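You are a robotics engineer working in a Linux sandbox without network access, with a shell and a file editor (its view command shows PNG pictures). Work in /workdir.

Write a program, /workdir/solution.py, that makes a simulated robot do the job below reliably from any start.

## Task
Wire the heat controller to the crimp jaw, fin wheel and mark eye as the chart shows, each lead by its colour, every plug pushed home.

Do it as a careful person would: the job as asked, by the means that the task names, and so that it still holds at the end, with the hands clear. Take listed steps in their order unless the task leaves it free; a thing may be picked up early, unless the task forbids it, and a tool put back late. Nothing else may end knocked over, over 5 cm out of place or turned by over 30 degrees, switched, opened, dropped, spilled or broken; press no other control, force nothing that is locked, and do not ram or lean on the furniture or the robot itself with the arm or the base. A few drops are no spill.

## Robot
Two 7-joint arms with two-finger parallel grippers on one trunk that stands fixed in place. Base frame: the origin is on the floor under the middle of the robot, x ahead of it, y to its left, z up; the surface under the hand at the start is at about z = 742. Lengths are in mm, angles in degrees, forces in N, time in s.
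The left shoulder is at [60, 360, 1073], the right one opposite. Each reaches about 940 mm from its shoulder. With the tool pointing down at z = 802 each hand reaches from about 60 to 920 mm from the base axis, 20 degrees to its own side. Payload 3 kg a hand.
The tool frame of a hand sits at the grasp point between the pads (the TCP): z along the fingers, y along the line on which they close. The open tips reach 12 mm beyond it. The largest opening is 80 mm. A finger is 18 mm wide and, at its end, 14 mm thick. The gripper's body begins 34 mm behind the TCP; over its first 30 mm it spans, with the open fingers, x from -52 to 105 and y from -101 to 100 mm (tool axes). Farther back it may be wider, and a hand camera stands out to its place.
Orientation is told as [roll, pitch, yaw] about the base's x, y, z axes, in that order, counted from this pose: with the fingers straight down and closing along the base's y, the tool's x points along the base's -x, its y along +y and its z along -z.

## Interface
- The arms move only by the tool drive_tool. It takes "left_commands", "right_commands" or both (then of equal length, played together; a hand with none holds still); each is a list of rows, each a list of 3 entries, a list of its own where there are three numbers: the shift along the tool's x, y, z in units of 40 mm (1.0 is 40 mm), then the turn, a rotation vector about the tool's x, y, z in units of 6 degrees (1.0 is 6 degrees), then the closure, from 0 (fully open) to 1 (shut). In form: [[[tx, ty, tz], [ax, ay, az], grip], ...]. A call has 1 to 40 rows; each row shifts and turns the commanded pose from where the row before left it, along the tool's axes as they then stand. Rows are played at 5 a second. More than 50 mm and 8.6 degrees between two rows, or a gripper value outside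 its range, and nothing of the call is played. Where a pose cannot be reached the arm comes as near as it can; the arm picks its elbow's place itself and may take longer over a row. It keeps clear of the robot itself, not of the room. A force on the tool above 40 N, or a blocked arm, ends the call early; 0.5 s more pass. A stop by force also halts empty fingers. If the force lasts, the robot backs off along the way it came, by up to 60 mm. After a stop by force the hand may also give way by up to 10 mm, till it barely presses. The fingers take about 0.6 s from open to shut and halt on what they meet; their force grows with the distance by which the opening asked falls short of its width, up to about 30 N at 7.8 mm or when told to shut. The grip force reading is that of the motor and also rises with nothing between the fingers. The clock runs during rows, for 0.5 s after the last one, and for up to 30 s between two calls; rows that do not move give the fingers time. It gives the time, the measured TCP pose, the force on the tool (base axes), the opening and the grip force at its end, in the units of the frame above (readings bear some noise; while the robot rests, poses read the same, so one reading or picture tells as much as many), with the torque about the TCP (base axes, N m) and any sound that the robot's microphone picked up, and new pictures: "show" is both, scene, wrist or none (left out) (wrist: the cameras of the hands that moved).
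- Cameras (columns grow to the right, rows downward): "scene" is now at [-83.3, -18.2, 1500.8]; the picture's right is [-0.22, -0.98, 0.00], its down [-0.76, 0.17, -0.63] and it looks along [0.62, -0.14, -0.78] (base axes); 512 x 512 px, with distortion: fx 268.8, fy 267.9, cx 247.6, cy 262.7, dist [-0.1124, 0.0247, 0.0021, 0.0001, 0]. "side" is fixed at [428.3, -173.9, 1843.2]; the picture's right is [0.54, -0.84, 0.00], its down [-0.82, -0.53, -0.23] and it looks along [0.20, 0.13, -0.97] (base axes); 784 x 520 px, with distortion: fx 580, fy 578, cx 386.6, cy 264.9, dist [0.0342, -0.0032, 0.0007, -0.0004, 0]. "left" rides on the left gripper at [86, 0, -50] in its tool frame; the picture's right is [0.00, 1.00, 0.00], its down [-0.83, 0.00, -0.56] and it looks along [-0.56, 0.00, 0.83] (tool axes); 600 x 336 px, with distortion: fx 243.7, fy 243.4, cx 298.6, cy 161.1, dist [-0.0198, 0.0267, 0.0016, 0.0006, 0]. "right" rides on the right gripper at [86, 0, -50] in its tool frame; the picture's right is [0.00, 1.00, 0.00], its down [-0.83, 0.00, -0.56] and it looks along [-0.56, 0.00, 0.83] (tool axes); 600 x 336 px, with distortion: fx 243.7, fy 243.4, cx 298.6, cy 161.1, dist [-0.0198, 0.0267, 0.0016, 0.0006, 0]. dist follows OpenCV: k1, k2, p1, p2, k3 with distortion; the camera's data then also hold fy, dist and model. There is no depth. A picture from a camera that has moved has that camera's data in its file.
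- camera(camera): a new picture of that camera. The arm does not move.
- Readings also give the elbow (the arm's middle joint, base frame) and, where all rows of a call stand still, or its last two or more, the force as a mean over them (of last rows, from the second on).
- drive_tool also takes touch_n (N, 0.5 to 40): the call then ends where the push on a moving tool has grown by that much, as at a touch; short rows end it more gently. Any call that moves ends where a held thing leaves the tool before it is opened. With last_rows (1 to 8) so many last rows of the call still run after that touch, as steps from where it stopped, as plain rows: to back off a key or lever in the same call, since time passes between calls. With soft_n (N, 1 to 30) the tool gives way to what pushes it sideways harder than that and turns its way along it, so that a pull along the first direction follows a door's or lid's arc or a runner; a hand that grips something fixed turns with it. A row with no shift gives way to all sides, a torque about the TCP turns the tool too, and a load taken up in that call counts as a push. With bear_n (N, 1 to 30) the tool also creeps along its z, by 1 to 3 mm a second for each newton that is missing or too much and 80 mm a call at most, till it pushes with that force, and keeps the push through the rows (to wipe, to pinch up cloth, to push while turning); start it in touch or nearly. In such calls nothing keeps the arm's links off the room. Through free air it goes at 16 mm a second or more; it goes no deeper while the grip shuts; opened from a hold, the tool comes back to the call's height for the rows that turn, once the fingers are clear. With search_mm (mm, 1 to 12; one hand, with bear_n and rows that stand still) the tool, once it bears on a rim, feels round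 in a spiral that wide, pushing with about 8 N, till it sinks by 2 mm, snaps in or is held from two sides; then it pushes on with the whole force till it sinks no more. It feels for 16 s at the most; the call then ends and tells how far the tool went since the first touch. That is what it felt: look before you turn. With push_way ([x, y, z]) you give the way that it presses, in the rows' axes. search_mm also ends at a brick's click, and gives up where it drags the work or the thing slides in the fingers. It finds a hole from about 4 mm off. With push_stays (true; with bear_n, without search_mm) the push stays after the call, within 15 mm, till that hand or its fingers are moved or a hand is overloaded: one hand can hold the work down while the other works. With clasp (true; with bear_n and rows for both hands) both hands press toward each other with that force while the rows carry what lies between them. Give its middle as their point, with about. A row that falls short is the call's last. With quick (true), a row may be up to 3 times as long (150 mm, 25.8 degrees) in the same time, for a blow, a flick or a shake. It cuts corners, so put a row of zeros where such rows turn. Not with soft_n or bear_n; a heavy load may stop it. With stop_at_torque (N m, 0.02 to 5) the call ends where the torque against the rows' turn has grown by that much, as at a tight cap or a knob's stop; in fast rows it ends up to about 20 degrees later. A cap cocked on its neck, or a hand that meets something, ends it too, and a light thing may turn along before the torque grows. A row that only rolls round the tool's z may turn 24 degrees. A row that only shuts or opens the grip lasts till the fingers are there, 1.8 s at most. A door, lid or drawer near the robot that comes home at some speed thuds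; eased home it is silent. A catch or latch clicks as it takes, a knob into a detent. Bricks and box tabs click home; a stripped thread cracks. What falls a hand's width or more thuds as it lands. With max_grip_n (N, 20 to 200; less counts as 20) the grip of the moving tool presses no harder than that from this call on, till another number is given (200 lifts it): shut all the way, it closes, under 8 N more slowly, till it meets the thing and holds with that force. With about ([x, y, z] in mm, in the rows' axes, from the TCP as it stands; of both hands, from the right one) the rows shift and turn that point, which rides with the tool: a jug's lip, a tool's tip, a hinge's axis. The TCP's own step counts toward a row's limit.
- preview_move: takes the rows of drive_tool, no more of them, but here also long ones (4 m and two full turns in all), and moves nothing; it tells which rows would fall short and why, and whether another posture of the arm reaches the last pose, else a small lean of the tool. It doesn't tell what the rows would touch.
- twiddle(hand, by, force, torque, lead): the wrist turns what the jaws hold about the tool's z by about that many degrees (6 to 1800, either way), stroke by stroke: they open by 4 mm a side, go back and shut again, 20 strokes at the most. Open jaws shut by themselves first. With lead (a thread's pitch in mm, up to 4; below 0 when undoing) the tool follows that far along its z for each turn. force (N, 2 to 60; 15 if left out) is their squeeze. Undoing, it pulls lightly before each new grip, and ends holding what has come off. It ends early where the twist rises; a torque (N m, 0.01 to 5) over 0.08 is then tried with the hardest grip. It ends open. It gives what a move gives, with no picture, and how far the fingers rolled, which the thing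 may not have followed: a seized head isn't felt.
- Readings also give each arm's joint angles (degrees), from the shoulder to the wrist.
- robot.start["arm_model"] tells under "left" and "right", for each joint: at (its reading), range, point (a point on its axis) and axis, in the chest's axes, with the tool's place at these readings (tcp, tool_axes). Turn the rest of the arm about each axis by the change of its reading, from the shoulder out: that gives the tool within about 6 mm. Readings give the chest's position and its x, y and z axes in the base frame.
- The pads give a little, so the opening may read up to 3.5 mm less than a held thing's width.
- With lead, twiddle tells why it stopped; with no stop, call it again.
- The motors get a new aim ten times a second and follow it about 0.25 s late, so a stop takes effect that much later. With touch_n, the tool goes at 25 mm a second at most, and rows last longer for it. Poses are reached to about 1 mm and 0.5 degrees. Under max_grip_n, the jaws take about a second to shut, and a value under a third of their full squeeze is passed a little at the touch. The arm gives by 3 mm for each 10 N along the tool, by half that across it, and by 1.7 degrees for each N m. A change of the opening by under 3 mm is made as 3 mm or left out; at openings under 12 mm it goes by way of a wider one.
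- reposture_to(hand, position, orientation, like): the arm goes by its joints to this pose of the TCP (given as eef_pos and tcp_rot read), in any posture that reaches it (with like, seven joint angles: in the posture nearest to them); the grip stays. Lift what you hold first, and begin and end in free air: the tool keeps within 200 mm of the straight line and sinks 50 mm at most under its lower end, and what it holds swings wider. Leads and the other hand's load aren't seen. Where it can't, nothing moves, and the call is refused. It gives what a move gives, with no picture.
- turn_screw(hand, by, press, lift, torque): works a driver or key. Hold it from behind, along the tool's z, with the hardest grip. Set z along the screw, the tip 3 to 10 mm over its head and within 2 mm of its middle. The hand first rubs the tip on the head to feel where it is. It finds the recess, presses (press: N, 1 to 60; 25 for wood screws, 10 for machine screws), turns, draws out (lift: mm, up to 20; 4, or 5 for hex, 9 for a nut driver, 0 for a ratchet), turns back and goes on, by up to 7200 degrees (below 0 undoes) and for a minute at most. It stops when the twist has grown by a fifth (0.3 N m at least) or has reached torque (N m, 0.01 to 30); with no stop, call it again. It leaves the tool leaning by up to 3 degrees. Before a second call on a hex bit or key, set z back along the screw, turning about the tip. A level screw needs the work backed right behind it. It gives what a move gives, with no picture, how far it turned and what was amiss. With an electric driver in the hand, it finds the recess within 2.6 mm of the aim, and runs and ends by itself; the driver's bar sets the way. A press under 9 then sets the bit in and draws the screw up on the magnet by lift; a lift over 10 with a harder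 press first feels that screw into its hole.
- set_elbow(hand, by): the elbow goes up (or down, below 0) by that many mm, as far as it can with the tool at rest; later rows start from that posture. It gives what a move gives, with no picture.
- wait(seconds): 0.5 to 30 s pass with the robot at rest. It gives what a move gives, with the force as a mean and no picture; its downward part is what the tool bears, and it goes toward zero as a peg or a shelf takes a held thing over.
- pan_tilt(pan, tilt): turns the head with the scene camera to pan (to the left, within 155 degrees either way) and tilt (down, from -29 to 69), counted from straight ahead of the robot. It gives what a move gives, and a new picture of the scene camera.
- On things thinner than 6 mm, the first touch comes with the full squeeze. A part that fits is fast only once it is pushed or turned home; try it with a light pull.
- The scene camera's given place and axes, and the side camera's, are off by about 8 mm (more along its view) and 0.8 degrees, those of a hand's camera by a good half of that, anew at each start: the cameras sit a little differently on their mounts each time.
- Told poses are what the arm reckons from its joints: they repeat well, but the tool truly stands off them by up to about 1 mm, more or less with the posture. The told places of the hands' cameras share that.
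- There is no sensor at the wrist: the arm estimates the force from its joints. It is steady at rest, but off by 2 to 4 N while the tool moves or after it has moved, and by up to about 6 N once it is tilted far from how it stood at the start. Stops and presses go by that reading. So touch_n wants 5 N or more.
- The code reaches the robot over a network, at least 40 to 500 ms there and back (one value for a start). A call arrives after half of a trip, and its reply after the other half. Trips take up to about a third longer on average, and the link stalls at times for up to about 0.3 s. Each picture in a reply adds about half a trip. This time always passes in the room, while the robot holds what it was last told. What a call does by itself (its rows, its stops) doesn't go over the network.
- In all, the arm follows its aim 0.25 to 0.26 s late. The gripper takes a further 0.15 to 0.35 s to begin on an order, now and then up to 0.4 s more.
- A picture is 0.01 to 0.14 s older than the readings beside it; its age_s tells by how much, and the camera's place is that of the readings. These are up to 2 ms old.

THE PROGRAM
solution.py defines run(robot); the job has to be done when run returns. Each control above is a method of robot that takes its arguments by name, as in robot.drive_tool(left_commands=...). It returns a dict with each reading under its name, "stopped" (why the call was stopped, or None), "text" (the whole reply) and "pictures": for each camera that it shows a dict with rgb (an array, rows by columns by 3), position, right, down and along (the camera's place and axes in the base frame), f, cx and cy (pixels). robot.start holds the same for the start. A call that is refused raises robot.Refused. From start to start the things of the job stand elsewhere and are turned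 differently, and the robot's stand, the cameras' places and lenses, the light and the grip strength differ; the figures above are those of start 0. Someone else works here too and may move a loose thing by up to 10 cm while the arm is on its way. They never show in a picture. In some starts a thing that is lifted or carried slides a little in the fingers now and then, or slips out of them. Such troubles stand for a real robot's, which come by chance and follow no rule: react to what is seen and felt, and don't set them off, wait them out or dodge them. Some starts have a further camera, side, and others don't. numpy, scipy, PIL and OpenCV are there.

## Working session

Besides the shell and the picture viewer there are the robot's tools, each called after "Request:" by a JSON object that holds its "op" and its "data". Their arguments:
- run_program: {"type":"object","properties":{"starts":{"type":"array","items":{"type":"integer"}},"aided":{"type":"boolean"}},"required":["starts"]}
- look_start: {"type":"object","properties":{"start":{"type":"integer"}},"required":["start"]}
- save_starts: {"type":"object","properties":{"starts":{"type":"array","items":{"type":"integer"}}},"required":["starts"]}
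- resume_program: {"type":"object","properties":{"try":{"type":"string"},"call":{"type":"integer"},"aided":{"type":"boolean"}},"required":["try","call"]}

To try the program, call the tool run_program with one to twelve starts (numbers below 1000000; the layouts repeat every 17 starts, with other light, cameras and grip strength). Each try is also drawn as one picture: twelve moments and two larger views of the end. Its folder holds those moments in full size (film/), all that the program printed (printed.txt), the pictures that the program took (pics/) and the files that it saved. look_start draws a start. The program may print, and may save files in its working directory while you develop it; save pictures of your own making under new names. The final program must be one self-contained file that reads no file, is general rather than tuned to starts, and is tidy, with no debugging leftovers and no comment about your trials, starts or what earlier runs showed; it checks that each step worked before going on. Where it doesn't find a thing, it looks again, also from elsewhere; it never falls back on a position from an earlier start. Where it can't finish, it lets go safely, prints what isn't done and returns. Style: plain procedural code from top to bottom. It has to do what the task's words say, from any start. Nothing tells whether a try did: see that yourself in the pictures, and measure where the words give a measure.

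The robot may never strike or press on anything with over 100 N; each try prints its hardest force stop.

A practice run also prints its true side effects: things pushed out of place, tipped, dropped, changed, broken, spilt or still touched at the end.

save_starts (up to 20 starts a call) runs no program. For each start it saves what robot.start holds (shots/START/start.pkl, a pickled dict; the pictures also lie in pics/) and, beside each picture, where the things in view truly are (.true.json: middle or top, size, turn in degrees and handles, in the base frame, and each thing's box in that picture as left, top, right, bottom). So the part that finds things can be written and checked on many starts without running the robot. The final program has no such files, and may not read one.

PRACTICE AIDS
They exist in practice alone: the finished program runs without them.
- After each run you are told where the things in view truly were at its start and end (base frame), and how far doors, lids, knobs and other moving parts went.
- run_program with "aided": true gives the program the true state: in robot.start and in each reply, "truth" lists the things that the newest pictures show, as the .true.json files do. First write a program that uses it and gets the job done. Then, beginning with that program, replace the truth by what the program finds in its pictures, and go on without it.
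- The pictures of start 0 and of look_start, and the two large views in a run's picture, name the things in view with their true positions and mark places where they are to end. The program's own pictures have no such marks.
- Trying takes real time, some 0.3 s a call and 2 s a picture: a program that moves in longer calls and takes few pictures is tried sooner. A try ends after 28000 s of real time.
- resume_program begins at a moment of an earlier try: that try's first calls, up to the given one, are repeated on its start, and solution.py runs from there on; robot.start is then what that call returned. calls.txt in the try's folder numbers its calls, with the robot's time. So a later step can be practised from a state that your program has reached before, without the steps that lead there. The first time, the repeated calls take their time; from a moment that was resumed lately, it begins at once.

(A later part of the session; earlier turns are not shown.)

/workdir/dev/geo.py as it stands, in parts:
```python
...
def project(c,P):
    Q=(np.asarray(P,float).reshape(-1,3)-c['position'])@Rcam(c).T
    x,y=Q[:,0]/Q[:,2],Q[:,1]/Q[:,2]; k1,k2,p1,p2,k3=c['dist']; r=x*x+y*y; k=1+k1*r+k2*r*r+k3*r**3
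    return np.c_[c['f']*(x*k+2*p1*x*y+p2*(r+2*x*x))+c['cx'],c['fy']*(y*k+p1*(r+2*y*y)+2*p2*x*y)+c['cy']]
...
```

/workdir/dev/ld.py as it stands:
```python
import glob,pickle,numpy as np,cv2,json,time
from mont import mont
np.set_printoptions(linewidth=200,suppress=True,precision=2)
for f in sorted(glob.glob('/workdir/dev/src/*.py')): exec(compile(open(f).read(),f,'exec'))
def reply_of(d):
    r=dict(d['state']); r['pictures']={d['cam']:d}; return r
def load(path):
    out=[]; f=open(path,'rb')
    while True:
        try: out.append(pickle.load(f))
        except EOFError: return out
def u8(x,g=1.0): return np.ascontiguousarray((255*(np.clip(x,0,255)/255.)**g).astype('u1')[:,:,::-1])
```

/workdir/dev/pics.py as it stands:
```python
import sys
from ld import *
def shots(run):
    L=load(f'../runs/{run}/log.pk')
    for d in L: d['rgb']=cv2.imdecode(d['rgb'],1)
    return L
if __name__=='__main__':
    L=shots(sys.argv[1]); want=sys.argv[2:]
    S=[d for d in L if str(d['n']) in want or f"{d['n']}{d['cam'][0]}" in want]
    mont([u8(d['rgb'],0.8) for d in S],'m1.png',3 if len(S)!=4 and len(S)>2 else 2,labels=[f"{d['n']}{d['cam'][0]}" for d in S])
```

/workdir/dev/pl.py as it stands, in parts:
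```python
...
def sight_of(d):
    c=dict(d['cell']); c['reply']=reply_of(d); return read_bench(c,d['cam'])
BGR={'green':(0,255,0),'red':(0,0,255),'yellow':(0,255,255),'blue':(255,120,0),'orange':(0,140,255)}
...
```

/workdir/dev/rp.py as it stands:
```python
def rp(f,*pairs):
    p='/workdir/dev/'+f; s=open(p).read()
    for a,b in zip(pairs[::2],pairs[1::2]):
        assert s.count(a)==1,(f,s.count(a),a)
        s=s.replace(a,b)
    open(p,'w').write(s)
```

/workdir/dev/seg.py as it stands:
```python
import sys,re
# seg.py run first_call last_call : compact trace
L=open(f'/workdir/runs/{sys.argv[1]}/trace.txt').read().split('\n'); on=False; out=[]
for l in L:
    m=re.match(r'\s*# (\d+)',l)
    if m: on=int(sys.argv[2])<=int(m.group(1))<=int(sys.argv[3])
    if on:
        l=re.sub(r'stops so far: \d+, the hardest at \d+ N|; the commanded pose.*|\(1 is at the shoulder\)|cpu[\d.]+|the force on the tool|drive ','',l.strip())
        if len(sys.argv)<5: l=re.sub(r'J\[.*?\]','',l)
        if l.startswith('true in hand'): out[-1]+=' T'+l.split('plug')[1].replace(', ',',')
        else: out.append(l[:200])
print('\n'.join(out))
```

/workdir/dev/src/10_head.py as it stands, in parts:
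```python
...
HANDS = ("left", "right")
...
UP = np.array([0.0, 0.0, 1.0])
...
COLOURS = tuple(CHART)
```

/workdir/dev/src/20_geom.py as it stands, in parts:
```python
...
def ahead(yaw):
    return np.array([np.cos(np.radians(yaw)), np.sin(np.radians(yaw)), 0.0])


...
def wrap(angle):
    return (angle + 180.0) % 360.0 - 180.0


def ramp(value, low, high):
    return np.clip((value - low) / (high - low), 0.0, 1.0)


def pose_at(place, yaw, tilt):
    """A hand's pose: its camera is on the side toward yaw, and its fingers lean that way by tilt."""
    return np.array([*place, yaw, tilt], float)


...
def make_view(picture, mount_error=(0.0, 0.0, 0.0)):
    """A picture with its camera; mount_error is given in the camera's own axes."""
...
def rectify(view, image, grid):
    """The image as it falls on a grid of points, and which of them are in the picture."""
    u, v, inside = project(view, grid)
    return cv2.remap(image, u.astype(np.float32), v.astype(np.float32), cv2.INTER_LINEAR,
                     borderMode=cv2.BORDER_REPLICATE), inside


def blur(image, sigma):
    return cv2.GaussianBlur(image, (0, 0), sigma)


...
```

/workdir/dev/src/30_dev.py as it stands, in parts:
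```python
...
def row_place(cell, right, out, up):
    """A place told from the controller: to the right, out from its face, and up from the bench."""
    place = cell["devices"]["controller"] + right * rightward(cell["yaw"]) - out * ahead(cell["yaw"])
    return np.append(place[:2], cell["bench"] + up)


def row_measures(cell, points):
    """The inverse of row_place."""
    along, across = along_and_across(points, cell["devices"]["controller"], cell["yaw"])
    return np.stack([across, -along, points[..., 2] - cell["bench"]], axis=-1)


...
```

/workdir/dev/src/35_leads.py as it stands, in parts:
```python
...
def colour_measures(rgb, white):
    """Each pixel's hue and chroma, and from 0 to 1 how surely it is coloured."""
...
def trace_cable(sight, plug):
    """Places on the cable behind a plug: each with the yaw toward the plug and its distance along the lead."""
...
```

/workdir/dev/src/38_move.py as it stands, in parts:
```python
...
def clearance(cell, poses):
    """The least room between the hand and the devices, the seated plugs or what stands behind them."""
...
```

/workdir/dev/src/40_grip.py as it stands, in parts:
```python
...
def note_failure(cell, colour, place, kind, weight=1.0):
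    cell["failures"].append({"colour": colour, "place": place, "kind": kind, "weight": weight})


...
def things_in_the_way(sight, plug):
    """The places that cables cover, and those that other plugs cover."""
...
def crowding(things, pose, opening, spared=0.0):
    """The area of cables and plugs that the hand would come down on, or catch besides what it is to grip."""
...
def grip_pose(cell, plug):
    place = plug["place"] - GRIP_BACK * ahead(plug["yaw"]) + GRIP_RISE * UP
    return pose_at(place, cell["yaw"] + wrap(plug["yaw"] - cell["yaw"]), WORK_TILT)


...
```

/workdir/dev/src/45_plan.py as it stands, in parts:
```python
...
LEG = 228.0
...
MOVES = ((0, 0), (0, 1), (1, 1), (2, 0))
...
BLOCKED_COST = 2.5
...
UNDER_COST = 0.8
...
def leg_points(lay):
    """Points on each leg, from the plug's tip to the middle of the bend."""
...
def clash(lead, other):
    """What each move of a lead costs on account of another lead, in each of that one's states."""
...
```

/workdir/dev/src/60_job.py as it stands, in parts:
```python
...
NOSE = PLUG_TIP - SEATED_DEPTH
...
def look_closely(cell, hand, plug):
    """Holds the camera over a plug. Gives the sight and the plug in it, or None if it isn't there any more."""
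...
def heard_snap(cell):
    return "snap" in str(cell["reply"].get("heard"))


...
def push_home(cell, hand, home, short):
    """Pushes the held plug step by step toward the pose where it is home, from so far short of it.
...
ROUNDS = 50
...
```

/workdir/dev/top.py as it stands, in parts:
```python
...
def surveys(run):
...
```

View /workdir/dev/m1.png

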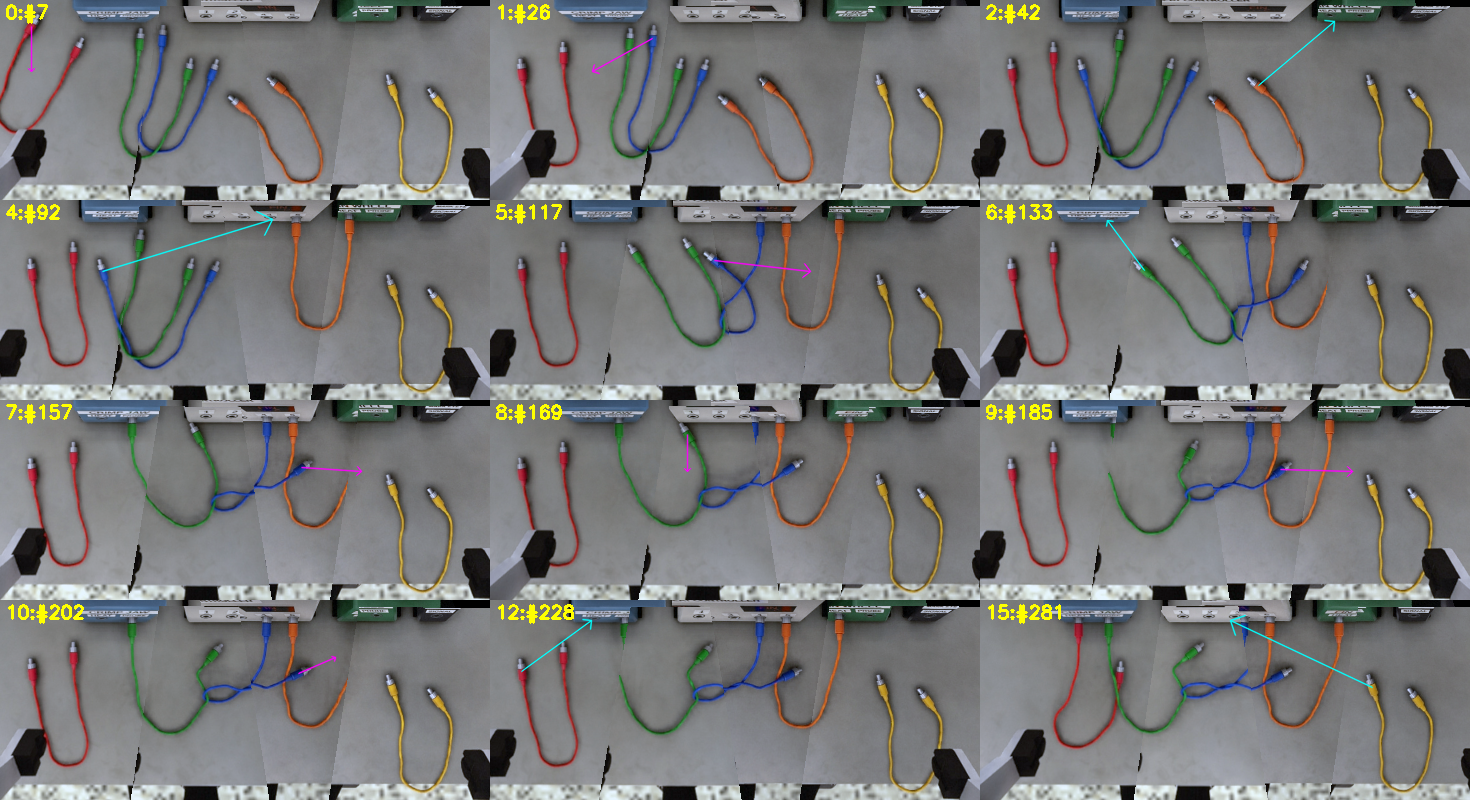

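```bash
cd /workdir/dev; python top.py 012_start32 0 1 2 3 6 7 9 10 13 16 17 20 21 30 33; cp m1.png m2.png; python top.py 012_start24 0 3 4 5 7 8 11 15 17 20 26 30
```

```text
41
46
```

View /workdir/dev/m2.png

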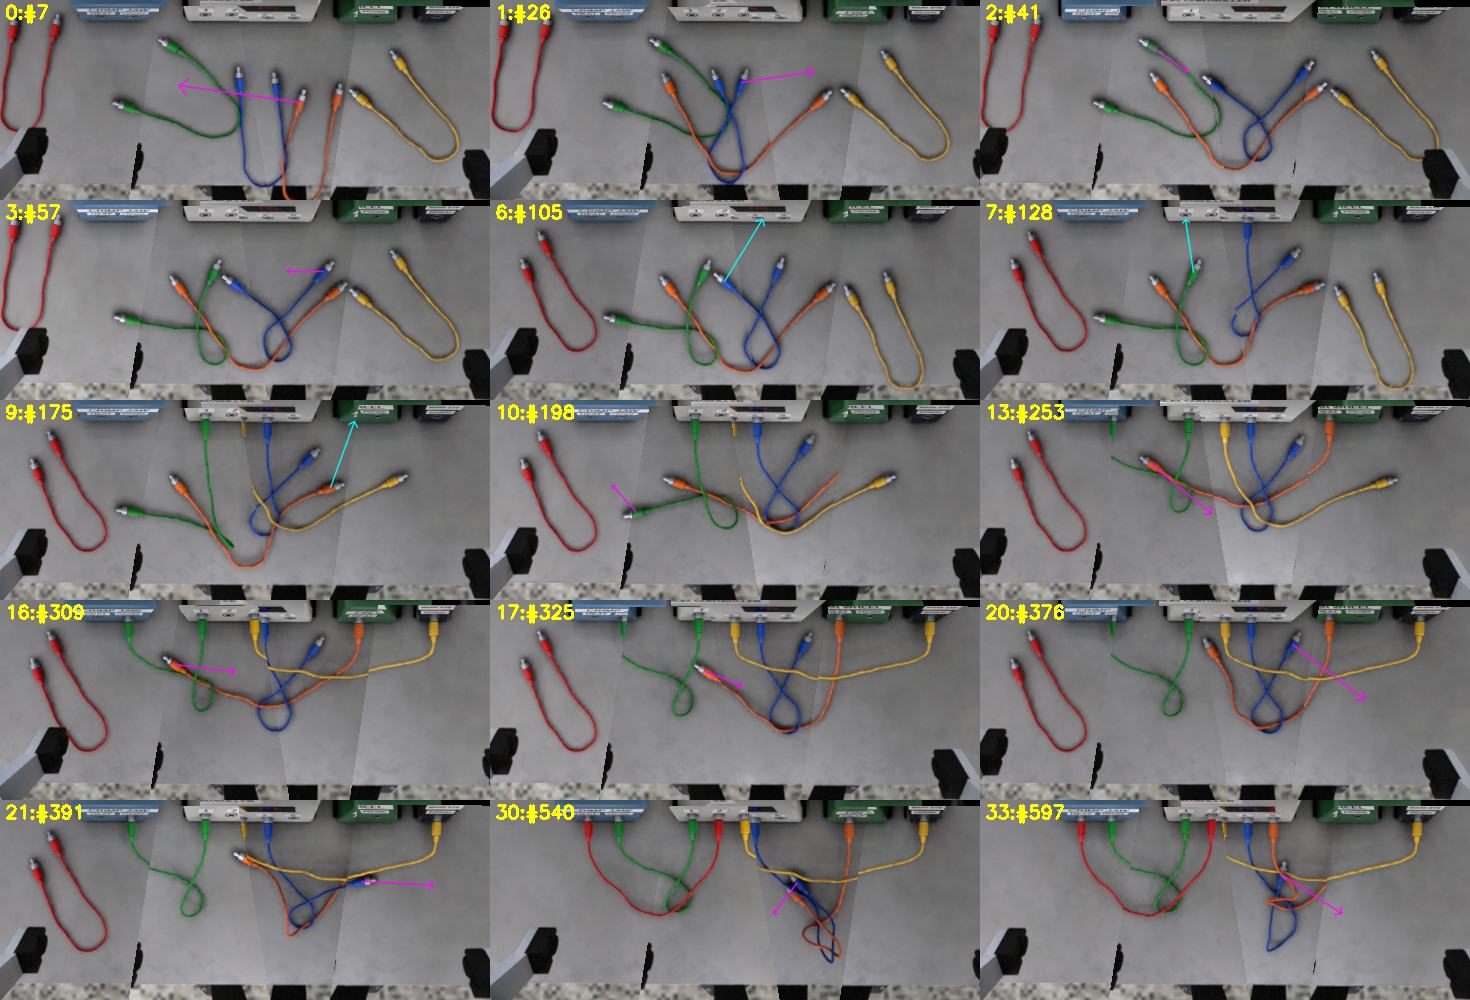

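View /workdir/dev/m1.png

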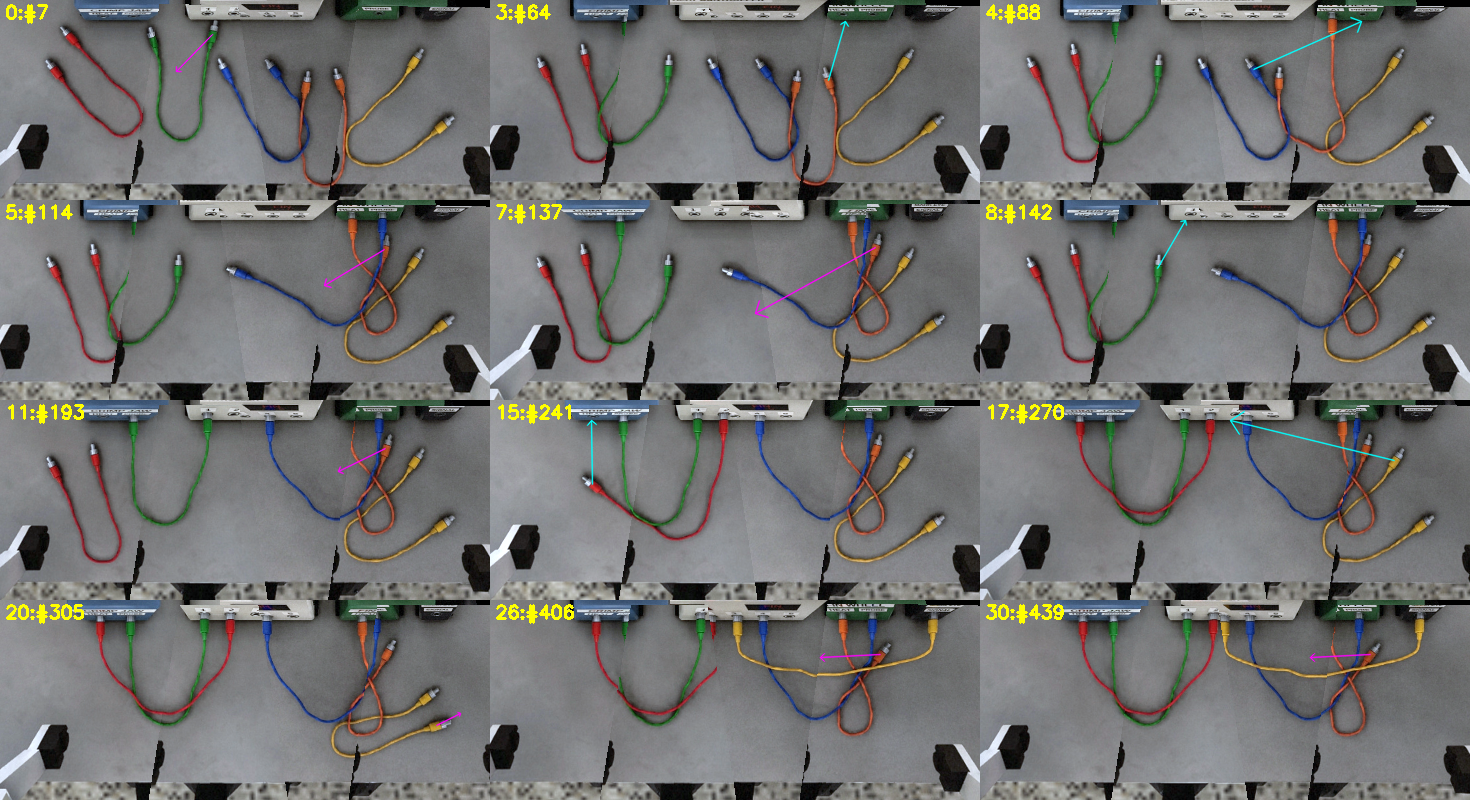

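```bash
cd /workdir/dev; for s in 19 21 25 26 27 31 32 33 23 24; do echo -n "$s:"; grep -c "< look_closely.*None\]" ../runs/012_start$s/trace.txt; done | tr '\n' ' '; grep -h -B3 "< look_closely.*None\]" ../runs/012_start24/trace.txt | grep "look_cl\|drive" | sed 's/J\[[^]]*\]//; s/ cpu.*//' | cut -c1-160 | head -9; grep -h "< held_tip\|true in hand" ../runs/012*/trace.txt | grep -B1 held_tip | grep -v "^--" | paste - - | awk '{t=$NF; tip=$(NF-1); tilt=$(NF-4); if (tip<32 || tip>37 || tilt<84 || tilt>96 || tip=="None") print $4,$6,$7,$8,"yaw",$10,"tilt",tilt,"tip",tip}'; python pics.py 012_start24 138 194
```

```text
19:0 21:0 25:0 26:2 27:0 31:0 32:0 33:0 23:0 24:2  # 200 drive 497.3 l [560.5,518.9,990.3,34.9,19.7] F[0.4,0.7,-0.5] o80.1 
 > look_closely  right o<629,-420,39;0.73>
   # 201 drive 499.3 r [588.7,-429.6,864.4,-5.8,26.7] F[-0.1,-1.1,-2.0] o79.8 
 < look_closely [sight(y<662,-508,-39;1.33> o<692,-454,-23;1.13>),None]
 # 302 drive 748.8 l [561.9,519.1,991.1,34.7,20.0] F[-0.4,0.7,1.4] o80.1 
 > look_closely  right o<563,-360,12;0.65>
   # 303 drive 751.0 r [518.6,-361.2,864.4,-6.2,27.2] F[-1.5,-0.9,-1.7] o80.1 
 < look_closely [sight(y<586,-524,-58;1.34> y<528,-538,-79;1.33>),None]
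orange [6.4, -0.4, -7.8] yaw 90 tilt 103 tip 32.00
green [5.7, 1.0, -5.8] yaw 20 tilt 77 tip 33.50
green [5.9, 0.8, -5.1] yaw 19 tilt 76 tip 34.00
blue [8.3, 0.6, -7.5] yaw 173 tilt 97 tip 35.50
yellow [7.9, 0.4, -8.0] yaw 2 tilt 83 tip 36.25
green [4.1, 1.2, -9.0] yaw 1 tilt 90 tip 31.75
```

View /workdir/dev/m1.png

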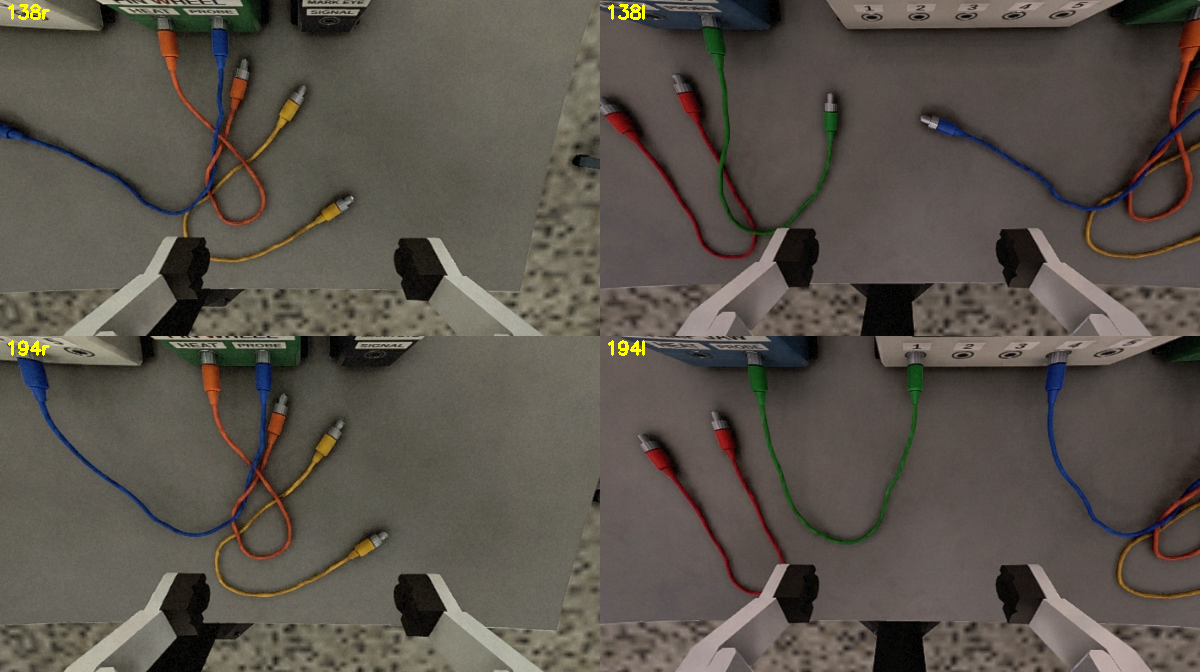

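```bash
cd /workdir/dev; python seg.py 012_start24 114 142 | cut -c1-170 | grep -v "choose_move $" | head -50; cat > w1.py <<'E'
from pl import *
L=shots('012_start24'); d=[d for d in L if d['n']==140][0]; c=d['cell']; s=sight_of(d)
p=max((p for p in s['plugs'] if p['colour']=='orange'),key=lambda p:p['score']); print(row_measures(c,p['place']),p['yaw']-c['yaw'],p['score'])
print([(int(h['distance']),round(h['yaw'])) for h in trace_cable(s,p)])
g=grip_pose(c,p); print('direct',clearance(c,[g]),crowding(things_in_the_way(s,p),g,21))
for dist in (5,10,42):
  for flip in (0,180): print(dist,flip,[round(clearance(c,[pose_at(p['place']-dist*ahead(p['yaw'])+9*UP,p['yaw']+flip,t)+np.array([0,0,z,0,0]) for z in (0,150)])) for t in (20,0,35,-20,45)])
E
python w1.py
```

```text
# 114 283.4 l [698.0,151.1,954.1,-5.8,22.1] F[0.2,0.0,0.7] o80.1  r [657.2,-236.2,954.7,-6.1,21.9] F[-0.5,-1.2,-1.2] o80.1 
# 115 285.9 l [648.3,-34.5,953.6,-5.8,22.1] F[1.0,0.8,0.6] o80.1  r [606.3,-432.0,954.6,-6.1,21.9] F[-0.6,-1.9,-1.6] o80.1 
> choose_move
< choose_move [o<691,-450,-13;1.09>,[controller,5],{place:[631.3, -322.9, 747.2],yaw:28.37}] 
# 116 291.7 l [561.8,520.7,990.4,34.8,20.1] F[-1.3,0.1,-0.6] o80.1 
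> look_closely  right o<691,-450,-13;1.09>
# 117 293.5 r [647.6,-442.4,864.2,-6.1,27.1] F[-0.4,-0.4,-2.3] o80.1 
< look_closely [sight(y<662,-506,-38;1.33> y<529,-544,-58;1.20> o<692,-452,-18;0.90>),o<692,-452,-18;0.90>] 
# 118 preview right hand would fall short: row 10, 11, 12 (row 10: joint 2, 7 at its end ; short by 4.0 mm and 4.0 degrees; another posture of the arm reaches the last po
# 119 preview every row is in reach
> shift_plug  right o<692,-452,-18;0.90> way(d114 c122 [586.1, -451.6, 752.3, 21.6, 0.0]->[558.0, -399.9, 752.3, 68.4, 0.0])
> take  right o<692,-452,-18;0.90> [586.1, -451.6, 752.3, 21.6, 0.0] 15.00 {place:[586.1, -451.6, 747.2],yaw:21.62,distance:114.00}
# 120 297.2 r [586.0,-451.1,777.7,21.5,0.0] F[0.7,0.1,-1.8] o15.1 
# 121 298.0 r [586.9,-450.7,769.1,21.5,0.0] F[0.4,0.1,-1.1] o15.1 
> lower_fingers  right [586.2, -451.9, 752.3, 21.6, 0.0] True 4.50
# 122 300.1 r [587.8,-451.5,755.5,21.5,0.1] F[0.9,0.4,2.6] o15.1  stopped in row 8 (right hand):  changed by as much as was asked
< lower_fingers True 
# 123 301.1 r [587.1,-450.3,755.8,21.5,0.2] F[0.5,1.8,0.8] o2.9 
# 124 301.9 r [587.1,-450.3,755.8,21.5,0.2] F[0.5,1.9,0.9] o2.9 
< take 2.90 
> carry
# 125 303.5 r [578.7,-453.0,762.6,21.7,0.5] F[8.2,3.2,1.2] o2.9  stopped in row 3 (right hand):  changed by as much as was asked
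# 126 304.4 r [585.7,-453.7,759.7,21.7,-0.2] F[0.7,-0.9,-1.6] o2.9 
< carry False 
> put_back  right [586.1, -451.6, 752.3, 21.6, 0.0] 42.00
> lay_down  right 42.00
# 127 305.4 r [585.9,-452.8,753.9,21.7,-0.2] F[0.4,-0.4,-0.7] o2.9 
# 128 306.7 r [585.9,-452.9,754.0,21.7,-0.2] F[0.3,-0.5,-0.8] o41.9 
# 129 311.3 r [585.4,-453.4,850.0,21.7,-0.1] F[0.8,0.0,-0.3] o41.9 
< lay_down None 
< put_back None 
< shift_plug False 
# 130 313.9 r [652.8,-275.4,955.1,-6.3,22.3] F[-1.6,-1.0,-2.2] o41.9 
# 131 set_e 314.9 r [652.7,-275.2,955.3,-6.0,22.3] F[-0.5,-0.8,-1.9] o41.9 
# 132 318.4 l [692.7,110.9,954.6,-5.9,22.0] F[0.6,2.0,0.1] o80.1  r [652.7,-275.3,955.3,-6.0,22.3] F[-1.8,-0.7,-2.2] o79.8 
# 133 321.0 l [642.9,-74.4,954.5,-5.9,22.0] F[1.3,1.0,0.2] o80.1  r [601.7,-471.8,956.0,-6.0,22.3] F[-1.0,-1.4,-2.1] o79.8 
> choose_move
< choose_move [o<694,-452,-23;1.27>,[controller,5],{place:[664.0, -280.2, 747.2],yaw:23.91}] 
# 134 327.0 l [560.0,519.2,990.4,34.7,20.0] F[-0.2,0.9,-0.1] o80.1 
> look_closely  right o<694,-452,-23;1.27>
# 135 328.8 r [651.5,-441.0,865.4,-6.0,27.1] F[-0.8,-1.0,-0.7] o79.8 
< look_closely [sight(y<662,-508,-39;1.31> y<529,-545,-59;1.24> o<695,-454,-20;0.97>),o<695,-454,-20;0.97>] 
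# 136 331.5 r [652.9,-275.7,955.5,-6.0,22.3] F[-2.0,-1.5,-2.2] o79.8 
# 137 335.3 l [688.3,71.2,953.8,-5.8,22.1] F[-0.2,-0.4,-0.5] o80.1  r [648.8,-315.3,955.9,-5.9,22.4] F[0.1,-1.3,-0.6] o79.8 
# 138 338.0 l [638.0,-113.7,955.4,-6.2,21.8] F[1.0,0.8,-0.3] o80.1  r [597.6,-511.2,955.9,-5.9,22.3] F[-1.6,-0.3,-1.8] o79.8 
> choose_move
< choose_move [o<694,-452,-24;1.26>,[controller,5],{place:[588.0, -199.7, 747.2],yaw:34.74}] 
# 139 344.3 l [561.3,521.0,992.5,34.5,19.7] F[-0.5,-0.5,-0.1] o80.1 
> look_closely  right o<694,-452,-24;1.26>
# 140 346.2 r [651.1,-440.3,866.3,-5.9,27.0] F[-0.6,-1.8,-0.8] o79.8 
[272.29  54.38   7.  ] -14.509354630511735 0.9433176023520631
[]
direct 5.1637101859745655 15.75
5 0 [-11, -20, -4, -21, -1]
5 180 [-21, -1, -27, -4, -36]
10 0 [-7, -22, -1, -20, -1]
10 180 [-18, -1, -26, 1, -31]
42 0 [15, -12, 27, -21, 26]
42 180 [-8, 9, -21, 22, -28]
```

```bash
cd /workdir/dev
python - <<'E'
from rp import rp
rp('src/45_plan.py',
"UNDER_COST = 0.8\nFENCE_COST = 0.8\n","DRAG_COSTS = np.array([[2.5, 2.5], [0.9, 2.0], [2.0, 0.9], [0.4, 0.4]])\nTWIST_COST = 2.0\nFENCE_COST = 6.0\n",
'''def foresee(''','''def strain(lay, end, goal):
    """The cost of bringing an end to a goal past the other leg, or of shoving it back along its own: either twists the lead."""
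    spread = (1 - 2 * end) * np.angle((goal - lay["bend"]) / (lay["ends"][1 - end] - lay["bend"]), deg=True)
    return TWIST_COST * (ramp(spread, 10.0, -6.0) + ramp(LEG - abs(goal - lay["bend"]), 40.0, 130.0))


def foresee(''',
'''    legs = [leg_points(lays[state]) for state in range(4)]
''','''    legs = np.array([leg_points(lays[state]) for state in range(4)])
''',
'''    return dict(lead, takes=takes, sweeps=sweeps, points=points, own=BLOCKED_COST * own)
''','''    own = BLOCKED_COST * own + [strain(lays[state], end, lead["homes"][end]) * (state == 0) for state, end in MOVES]
    return dict(lead, takes=takes, sweeps=sweeps, legs=legs, points=points, own=own)


def drag(lead, before, after, other):
    """What it costs, in each state of another lead, to move a lead's legs: whatever lies on them goes along."""
    gaps = np.abs(before.reshape(-1, 1, 1, 1) - other["legs"]).min(axis=3)
    shares = ramp(gaps, 36.0, 16.0) * ramp(np.abs(after - before), 20.0, 120.0).reshape(-1, 1, 1)
    on_top = (np.arange(4)[:, None] & ~other["state"]) >> np.arange(2) & 1 | (other["colour"] in lead["under"])
    return (shares.max(axis=0) * on_top * DRAG_COSTS).sum(axis=1)
''',
'''    for move, (state, _) in enumerate(MOVES):
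        costs[:, state] += swept[:, move]
    if other["colour"] in lead["under"]:
        spans = np.abs(lead["takes"][0] - lead["homes"][[end for _, end in MOVES]])
        costs[:, :3] += UNDER_COST * ramp(spans, 30.0, 150.0)[:, None]
''','''    for move, (state, end) in enumerate(MOVES):
        costs[:, state] += swept[:, move]
        costs[move] += drag(lead, lead["legs"][state], lead["legs"][state | 1 << end], other)
''',
"FENCE_COST * ramp(right - left, 150.0, 360.0)","FENCE_COST * ramp(right - left, 150.0, 360.0) ** 3",
'''        cost += 0.7 * np.exp(-(np.abs(tried - spot) / 40.0) ** 2).sum()
''','''        cost += 0.7 * np.exp(-(np.abs(tried - spot) / 40.0) ** 2).sum() + strain(lead["lay"], end, spot)
''',
'''clash(trial[index], leads[other]), clash(leads[other], trial[index])
''','''clash(trial[index], leads[other]), clash(dict(leads[other], under=[lead["colour"]]), trial[index])
''',
'''            cost += UNDER_COST * (leads[other]["colour"] in lead["under"] and any(lying)) * ramp(abs(spot - here), 30.0, 150.0)
''','''            cost += drag(lead, lead["legs"][lead["state"]], trial[index]["legs"][lead["state"]], leads[other])[leads[other]["state"]]
''')
rp('src/40_grip.py','''    """Whether a plug can be taken as it lies and brought straight to its socket."""
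    grip = grip_pose(cell, plug)
''','''    """Whether a plug can be taken as it lies and brought straight to its socket; less room will do once shifts were tried."""
    grip, leeway = grip_pose(cell, plug), 14.0 + 20.0 * len(cell["shifts"][plug["colour"]])
''',"PLUG_OPENING) < 14.0","PLUG_OPENING) < leeway")
rp('src/35_leads.py',"if lost > 2:","if lost > 4:")
rp('src/55_look.py','''[len(cell["failures"]) % 3]''','''[cell["round"] % 3]''')
rp('src/60_job.py',
'''        return True
    if spot is None:
''','''        return True
    if np.linalg.norm(seen["place"] - plug["place"]) < 8.0 and abs(wrap(seen["yaw"] - plug["yaw"])) < 10.0:
        seen["score"] = max(seen["score"], plug["score"])
    if spot is None:
''',
'''    note_failure(cell, plug["colour"], plug["place"], "look" if spot else "plug")
''','''    note_failure(cell, plug["colour"], plug["place"], *(("look", 0.2) if spot else ("plug", 1.0)))
''',
'''    for _ in range(ROUNDS):
''','''    for cell["round"] in range(ROUNDS):
''',
'''        if move is None:
            note_failure(cell, None, np.zeros(3), "look")
        else:
            work_on''','''        if move:
            work_on''',
'''"frame": {},''','''"round": 0, "frame": {},''',
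'''        if push_home(cell, hand, home, NOSE - 2.0) or feel_home(cell, hand):
''','''        if push_home(cell, hand, home, NOSE - 2.0) or feel_home(cell, hand, home):
            cell["shifts"][colour] = []
''',
'''def feel_home(cell, hand):''','''def feel_home(cell, hand, home):''',
"search_mm=6.0","search_mm=8.0",
'''    return heard_snap(cell) and bool(cell["reply"]["stopped"])
''','''    short = (home[:3] - cell["frame"][hand][0]) @ ahead(cell["yaw"])
    return bool(cell["reply"]["stopped"]) and (heard_snap(cell) or (short < NOSE - 2.5 and push_home(cell, hand, home, short)))
''')
rp('dbg.py',"""f"{h[0]} {np.round""","""f"{h[0]} {np.round""")
E
./build.sh; python pl.py 012_start26:1 012_start26:4 012_start32:0 012_start32:2 012_start24:3 012_start24:4 012_start31:0 012_start27:0 012_start33:0 012_start23:0 012_start25:0 012_start21:0
```

```text
1549 ../solution.py
2.5 {}
2.0 {'green': ['blue'], 'blue': ['green']}
2.4 {}
2.5 {'orange': ['blue']}
2.1 {'red': ['green']}
2.0 {'red': ['green'], 'yellow': ['orange']}
2.4 {'blue': ['orange'], 'orange': ['blue']}
2.5 {'blue': ['green']}
2.3 {}
2.6 {'green': ['red'], 'orange': ['yellow']}
2.5 {}
2.4 {}
```

View /workdir/dev/m1.png

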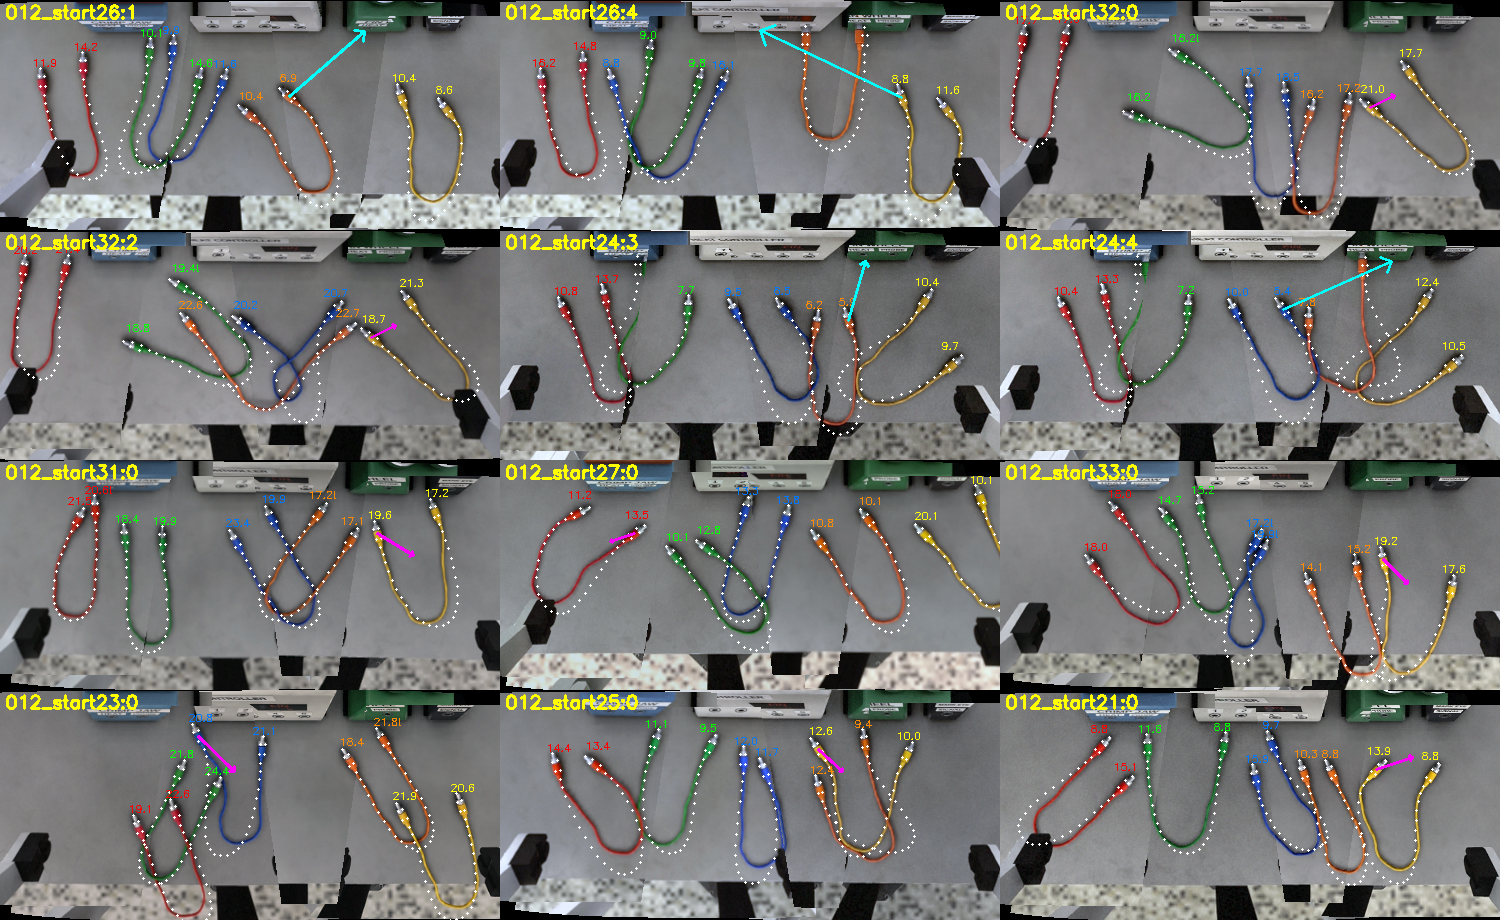

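```bash
cd /workdir/dev; cat > x1.py <<'E'
from pl import *
out=[]
for run,k,r,o in (('012_start26',1,-190,260),('012_start24',3,105,230),('012_start24',4,105,200),('012_start25',0,160,260),('012_start25',0,240,220),('012_start32',0,70,280),('012_start31',0,60,240)):
    ds=surveys(run)[k]; c=ds[0]['cell']; p=row_place(c,r,o,0); d=min(ds,key=lambda d:np.linalg.norm(np.array(d['position'])-p)); s=sight_of(d)
    i,j=int((o+90)/1.5),int((r+680)/1.5); sl=np.s_[i-45:i+45,j-35:j+35]
    im=u8(rectify(s['view'],s['view']['rgb'],s['grid'][sl])[0],0.8); m=np.zeros_like(im)
    for col in COLOURS: m[s['maps'][col][sl]]=BGR[col]
    out.append(cv2.resize(np.vstack([im,m]),None,fx=3,fy=3,interpolation=cv2.INTER_NEAREST))
cv2.imwrite('m1.png',np.hstack(out))
E
python x1.py
```

```text
(no output)
```

View /workdir/dev/m1.png

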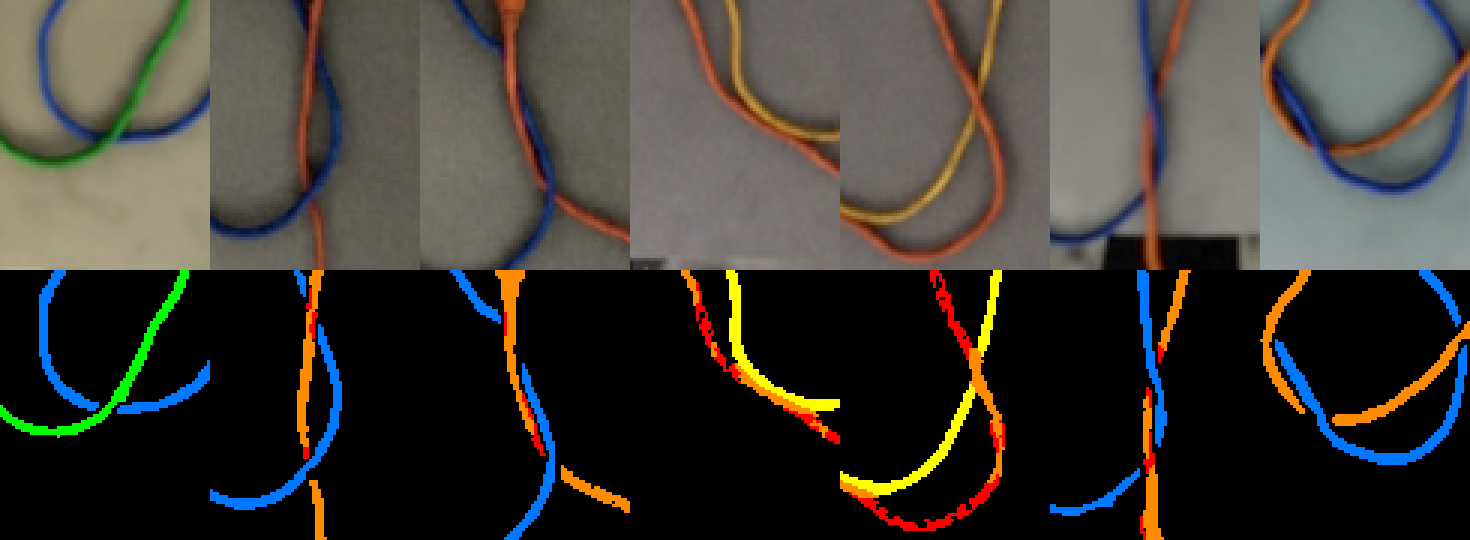

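```bash
cd /workdir/dev; cat > h1.py <<'E'
from pl import *
import glob,pickle
D={}
for f in sorted(glob.glob('../runs/01[02]*/log.pk')+glob.glob('../runs/00[789]*/log.pk')):
    run=f.split('/')[-2]; L=shots(run); c=L[-1]['cell']; line=run[2:].ljust(10)
    for h in HANDS:
        white,shift=c['colours'][h]; H={k:[] for k in ('red','orange','yellow')}
        for d in L:
            if d['cam']!=h or not d['cell'].get('colours') or d['position'][2]-c['bench']<150: continue
            v=make_view(d,c['mount'][h]); rgb=blur(v['rgb'],0.7)
            for t in d['truth'] or []:
                k=t['name'].split()[0]
                if 'plug' in t['name'] and k in H:
                    u,w,ins=project(v,np.array(t['centre'],float)-4*ahead(t['yaw']+90))
                    if ins and 5<u<595 and 5<w<331:
                        hue,ch,col=colour_measures(rgb[int(w)-2:int(w)+3,int(u)-2:int(u)+3],white)
                        if col.mean()>.8: H[k].append(np.median(hue))
        line+=f' |{shift:5.1f}'+''.join(f" {k[0]}{np.percentile(v,5):.0f}/{np.median(v):.0f}/{np.percentile(v,95):.0f}" for k,v in H.items() if v)
    print(line)
E
python h1.py
```

```text
7_start2   | -3.0 r-4/-3/-3 o12/13/14 y37/39/39 | -4.5 r-4/-4/-4 o8/13/13 y35/39/39
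7_start6   |  3.5 r5/5/6 o22/22/23 y48/48/48 |  2.5 r4/6/7 o20/23/24 y-132/48/52
8_start0   | -5.0 r-6/-5/-5 o-1/11/13 y39/40/40 | -3.5 r-10/-9/-8 o8/9/10 y37/38/38
8_start1   |  0.0 r1/2/2 o18/19/20 y43/47/50 |  3.0 r5/6/7 o21/23/24 y45/47/49
8_start11  | -0.5 r-1/-0/-0 o16/17/17 |  2.0 r2/4/4 o18/20/20 y44/45/46
8_start12  |  0.0 r-1/0/1 o15/16/18 y40/43/44 |  0.5 r-2/-1/-1 o13/17/19 y38/43/45
8_start13  | -4.0 r-5/-4/-4 o14/14/14 y40/41/42 | -1.5 r-3/-3/-3 o14/16/17 y40/41/44
8_start3   | -2.0 r-2/-2/-1 o15/16/16 y41/41/41 |  0.5 r3/3/3 o18/19/19 y42/43/43
8_start5   |  2.0 r4/6/7 o15/18/20 y15/41/43 | -1.0 r-0/0/1 o15/17/18 y41/43/43
8_start7   |  2.0 r4/5/6 o18/19/20 y42/42/43 | -1.5 r3/3/3 o15/18/19 y16/42/43
9_start13  | -4.0 r-5/-4/-4 o14/14/15 y40/41/41 | -1.5 r-3/-3/-2 o14/15/17 y40/41/43
0_start1   |  0.0 r1/2/2 o18/19/20 y42/44/46 |  3.0 r6/7/7 o21/23/24 y45/47/50
0_start11  | -0.5 r-1/-1/-0 o16/17/17 y42/43/43 |  2.0 r3/3/4 o18/20/20 y44/45/45
0_start3   | -2.0 r-2/-1/-1 o15/15/16 y40/41/41 |  1.0 r3/3/3 o18/19/19 y42/43/43
0_start5   |  2.0 r4/6/8 o14/17/20 y41/44/46 | -1.0 r0/1/1 o16/17/18 y41/43/44
2_start19  | -2.0 r-2/-2/-1 o11/13/15 y38/39/40 | -3.0 r-4/-3/-3 o12/13/14 y39/40/41
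2_start21  |  1.5 r1/2/2 o17/19/20 y43/45/46 |  3.0 r2/2/3 o17/19/21 y43/44/45
2_start23  | -4.0 r-5/-5/-5 o12/12/13 y37/38/39 |  0.5 r-1/-1/-1 o15/16/17 y40/41/42
2_start24  | -2.5 r-1/-0/0 o10/14/16 y40/43/44 | -2.0 r-2/-1/-0 o11/15/16 y40/42/44
2_start25  |  3.0 r3/6/8 o23/24/26 y49/52/53 |  4.0 r5/5/5 o21/22/23 y45/47/49
2_start26  | -2.5 r-7/-7/-6 o11/12/14 y36/41/42 |  1.0 r-3/-2/107 o15/16/17 y41/43/45
2_start27  |  5.0 r3/5/7 o22/25/29 y49/49/49 |  4.0 r4/5/6 o18/23/25 y45/48/53
2_start31  |  2.5 r3/4/5 o20/21/21 y44/45/47 |  2.0 r2/3/3 o19/20/20 y44/44/45
2_start32  | -0.5 r-1/-1/-0 o16/17/18 y41/42/43 | -0.5 r-2/-1/-1 o-55/16/17 y41/42/43
2_start33  | -0.5 r0/1/1 o17/18/19 y42/43/45 |  1.0 r1/2/2 o18/19/20 y43/44/47
```

```bash
cd /workdir/dev; cat > h2.py <<'E'
from pl import *
for run in ('012_start25','012_start27','010_start5','012_start24'):
  for d in surveys(run)[0]:
    c=d['cell']; s=sight_of(d); white,shift=c['colours'][d['cam']]; im,ins=rectify(s['view'],blur(s['view']['rgb'],.5),s['grid'][70:260])
    w=np.median(im[ins],axis=0); hue,ch,col=colour_measures(im[ins],white); k=(col>.8)&(hue>-15)&(hue<34)&(ch>0.5*white.mean())
    print(run[-7:],d['cam'][0],np.round(w/white/(w/white).mean(),2),int(w.mean()),shift,np.histogram(hue[k]-shift,np.arange(-10,30,2))[0]//10)
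d=surveys('012_start25')[0][2]; cv2.imwrite('m1.png',cv2.resize(u8(d['rgb'],1),None,fx=1.5,fy=1.5))
E
python h2.py
```

```text
start25 r [0.99 0.99 1.02] 79 4.0 [19 17  1  0  0  0  0  6 20 32 12  5 12 21 10  0  0  1  0]
start25 l [0.98 0.99 1.03] 89 3.0 [ 0  0  7 38 42 21 17 17  2  0  0  0  0  0  0  0  0  0  0]
start25 r [0.99 0.99 1.02] 76 4.0 [ 0  0  0  0  0  0  0  7 27 39 13  8 11 16 12  2  1  1  0]
start25 l [0.99 0.99 1.02] 91 3.0 [ 0  0  9 30 37 31 20 14  4  9 26 55 38 14 12 12  8  0  0]
start27 r [0.99 1.   1.01] 95 4.0 [ 0  0  0  0  1  1  0  2 19 38 24 12 12  8  9  7  0  0  0]
start27 l [0.98 1.   1.01] 125 5.0 [41 44  2  8 12 18  1  0  0  0  0  0  0  0  0  0  0  0  0]
start27 r [0.99 1.   1.01] 105 4.0 [ 0  0  0  0  0  0  0  5 29 52 22 11 11 12  9  1  0  0  0]
start27 l [0.99 1.   1.01] 114 5.0 [54 45  1  1 12 24  6  7 21 47 25  5  9 11 10  8  1  0  0]
_start5 r [0.99 1.   1.01] 65 -1.0 [ 0  0  0  0  0  0  0  0  0  2  6 34 56 28 10  0  0  0  0]
_start5 l [1.   0.99 1.01] 66 2.0 [ 0  0  0  0 15 90 20  2  0  0  1  2  0  0  0  0  0  0  0]
_start5 r [0.99 1.   1.  ] 77 -1.0 [ 0  0  0  0  0  0  0  0  0  6 19 41 36 23 14  0  0  0  1]
_start5 l [1.   0.99 1.  ] 63 2.0 [ 0  0  0  0 10 44  9  9  1  6 27 57 29 22 14  0  1  1  1]
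start24 r [1. 1. 1.] 59 -2.0 [ 0  0  3 18 11  2  0  0  2  8 21 23 12 20 15  1  0  0  0]
start24 l [0.99 0.99 1.02] 63 -2.5 [ 0  0  1 36 46 34 15  0  0  0  0  0  0  0  0  0  0  0  0]
start24 r [1.   0.99 1.01] 71 -2.0 [ 0  0  0  0  0  0  0  0  1  6 27 24 13 23  8  1  0  0  0]
start24 l [1.   0.99 1.01] 61 -2.5 [ 0  0  4 34 49 39 16  1  5 14 25 31 13 11 21  3  0  0  0]
```

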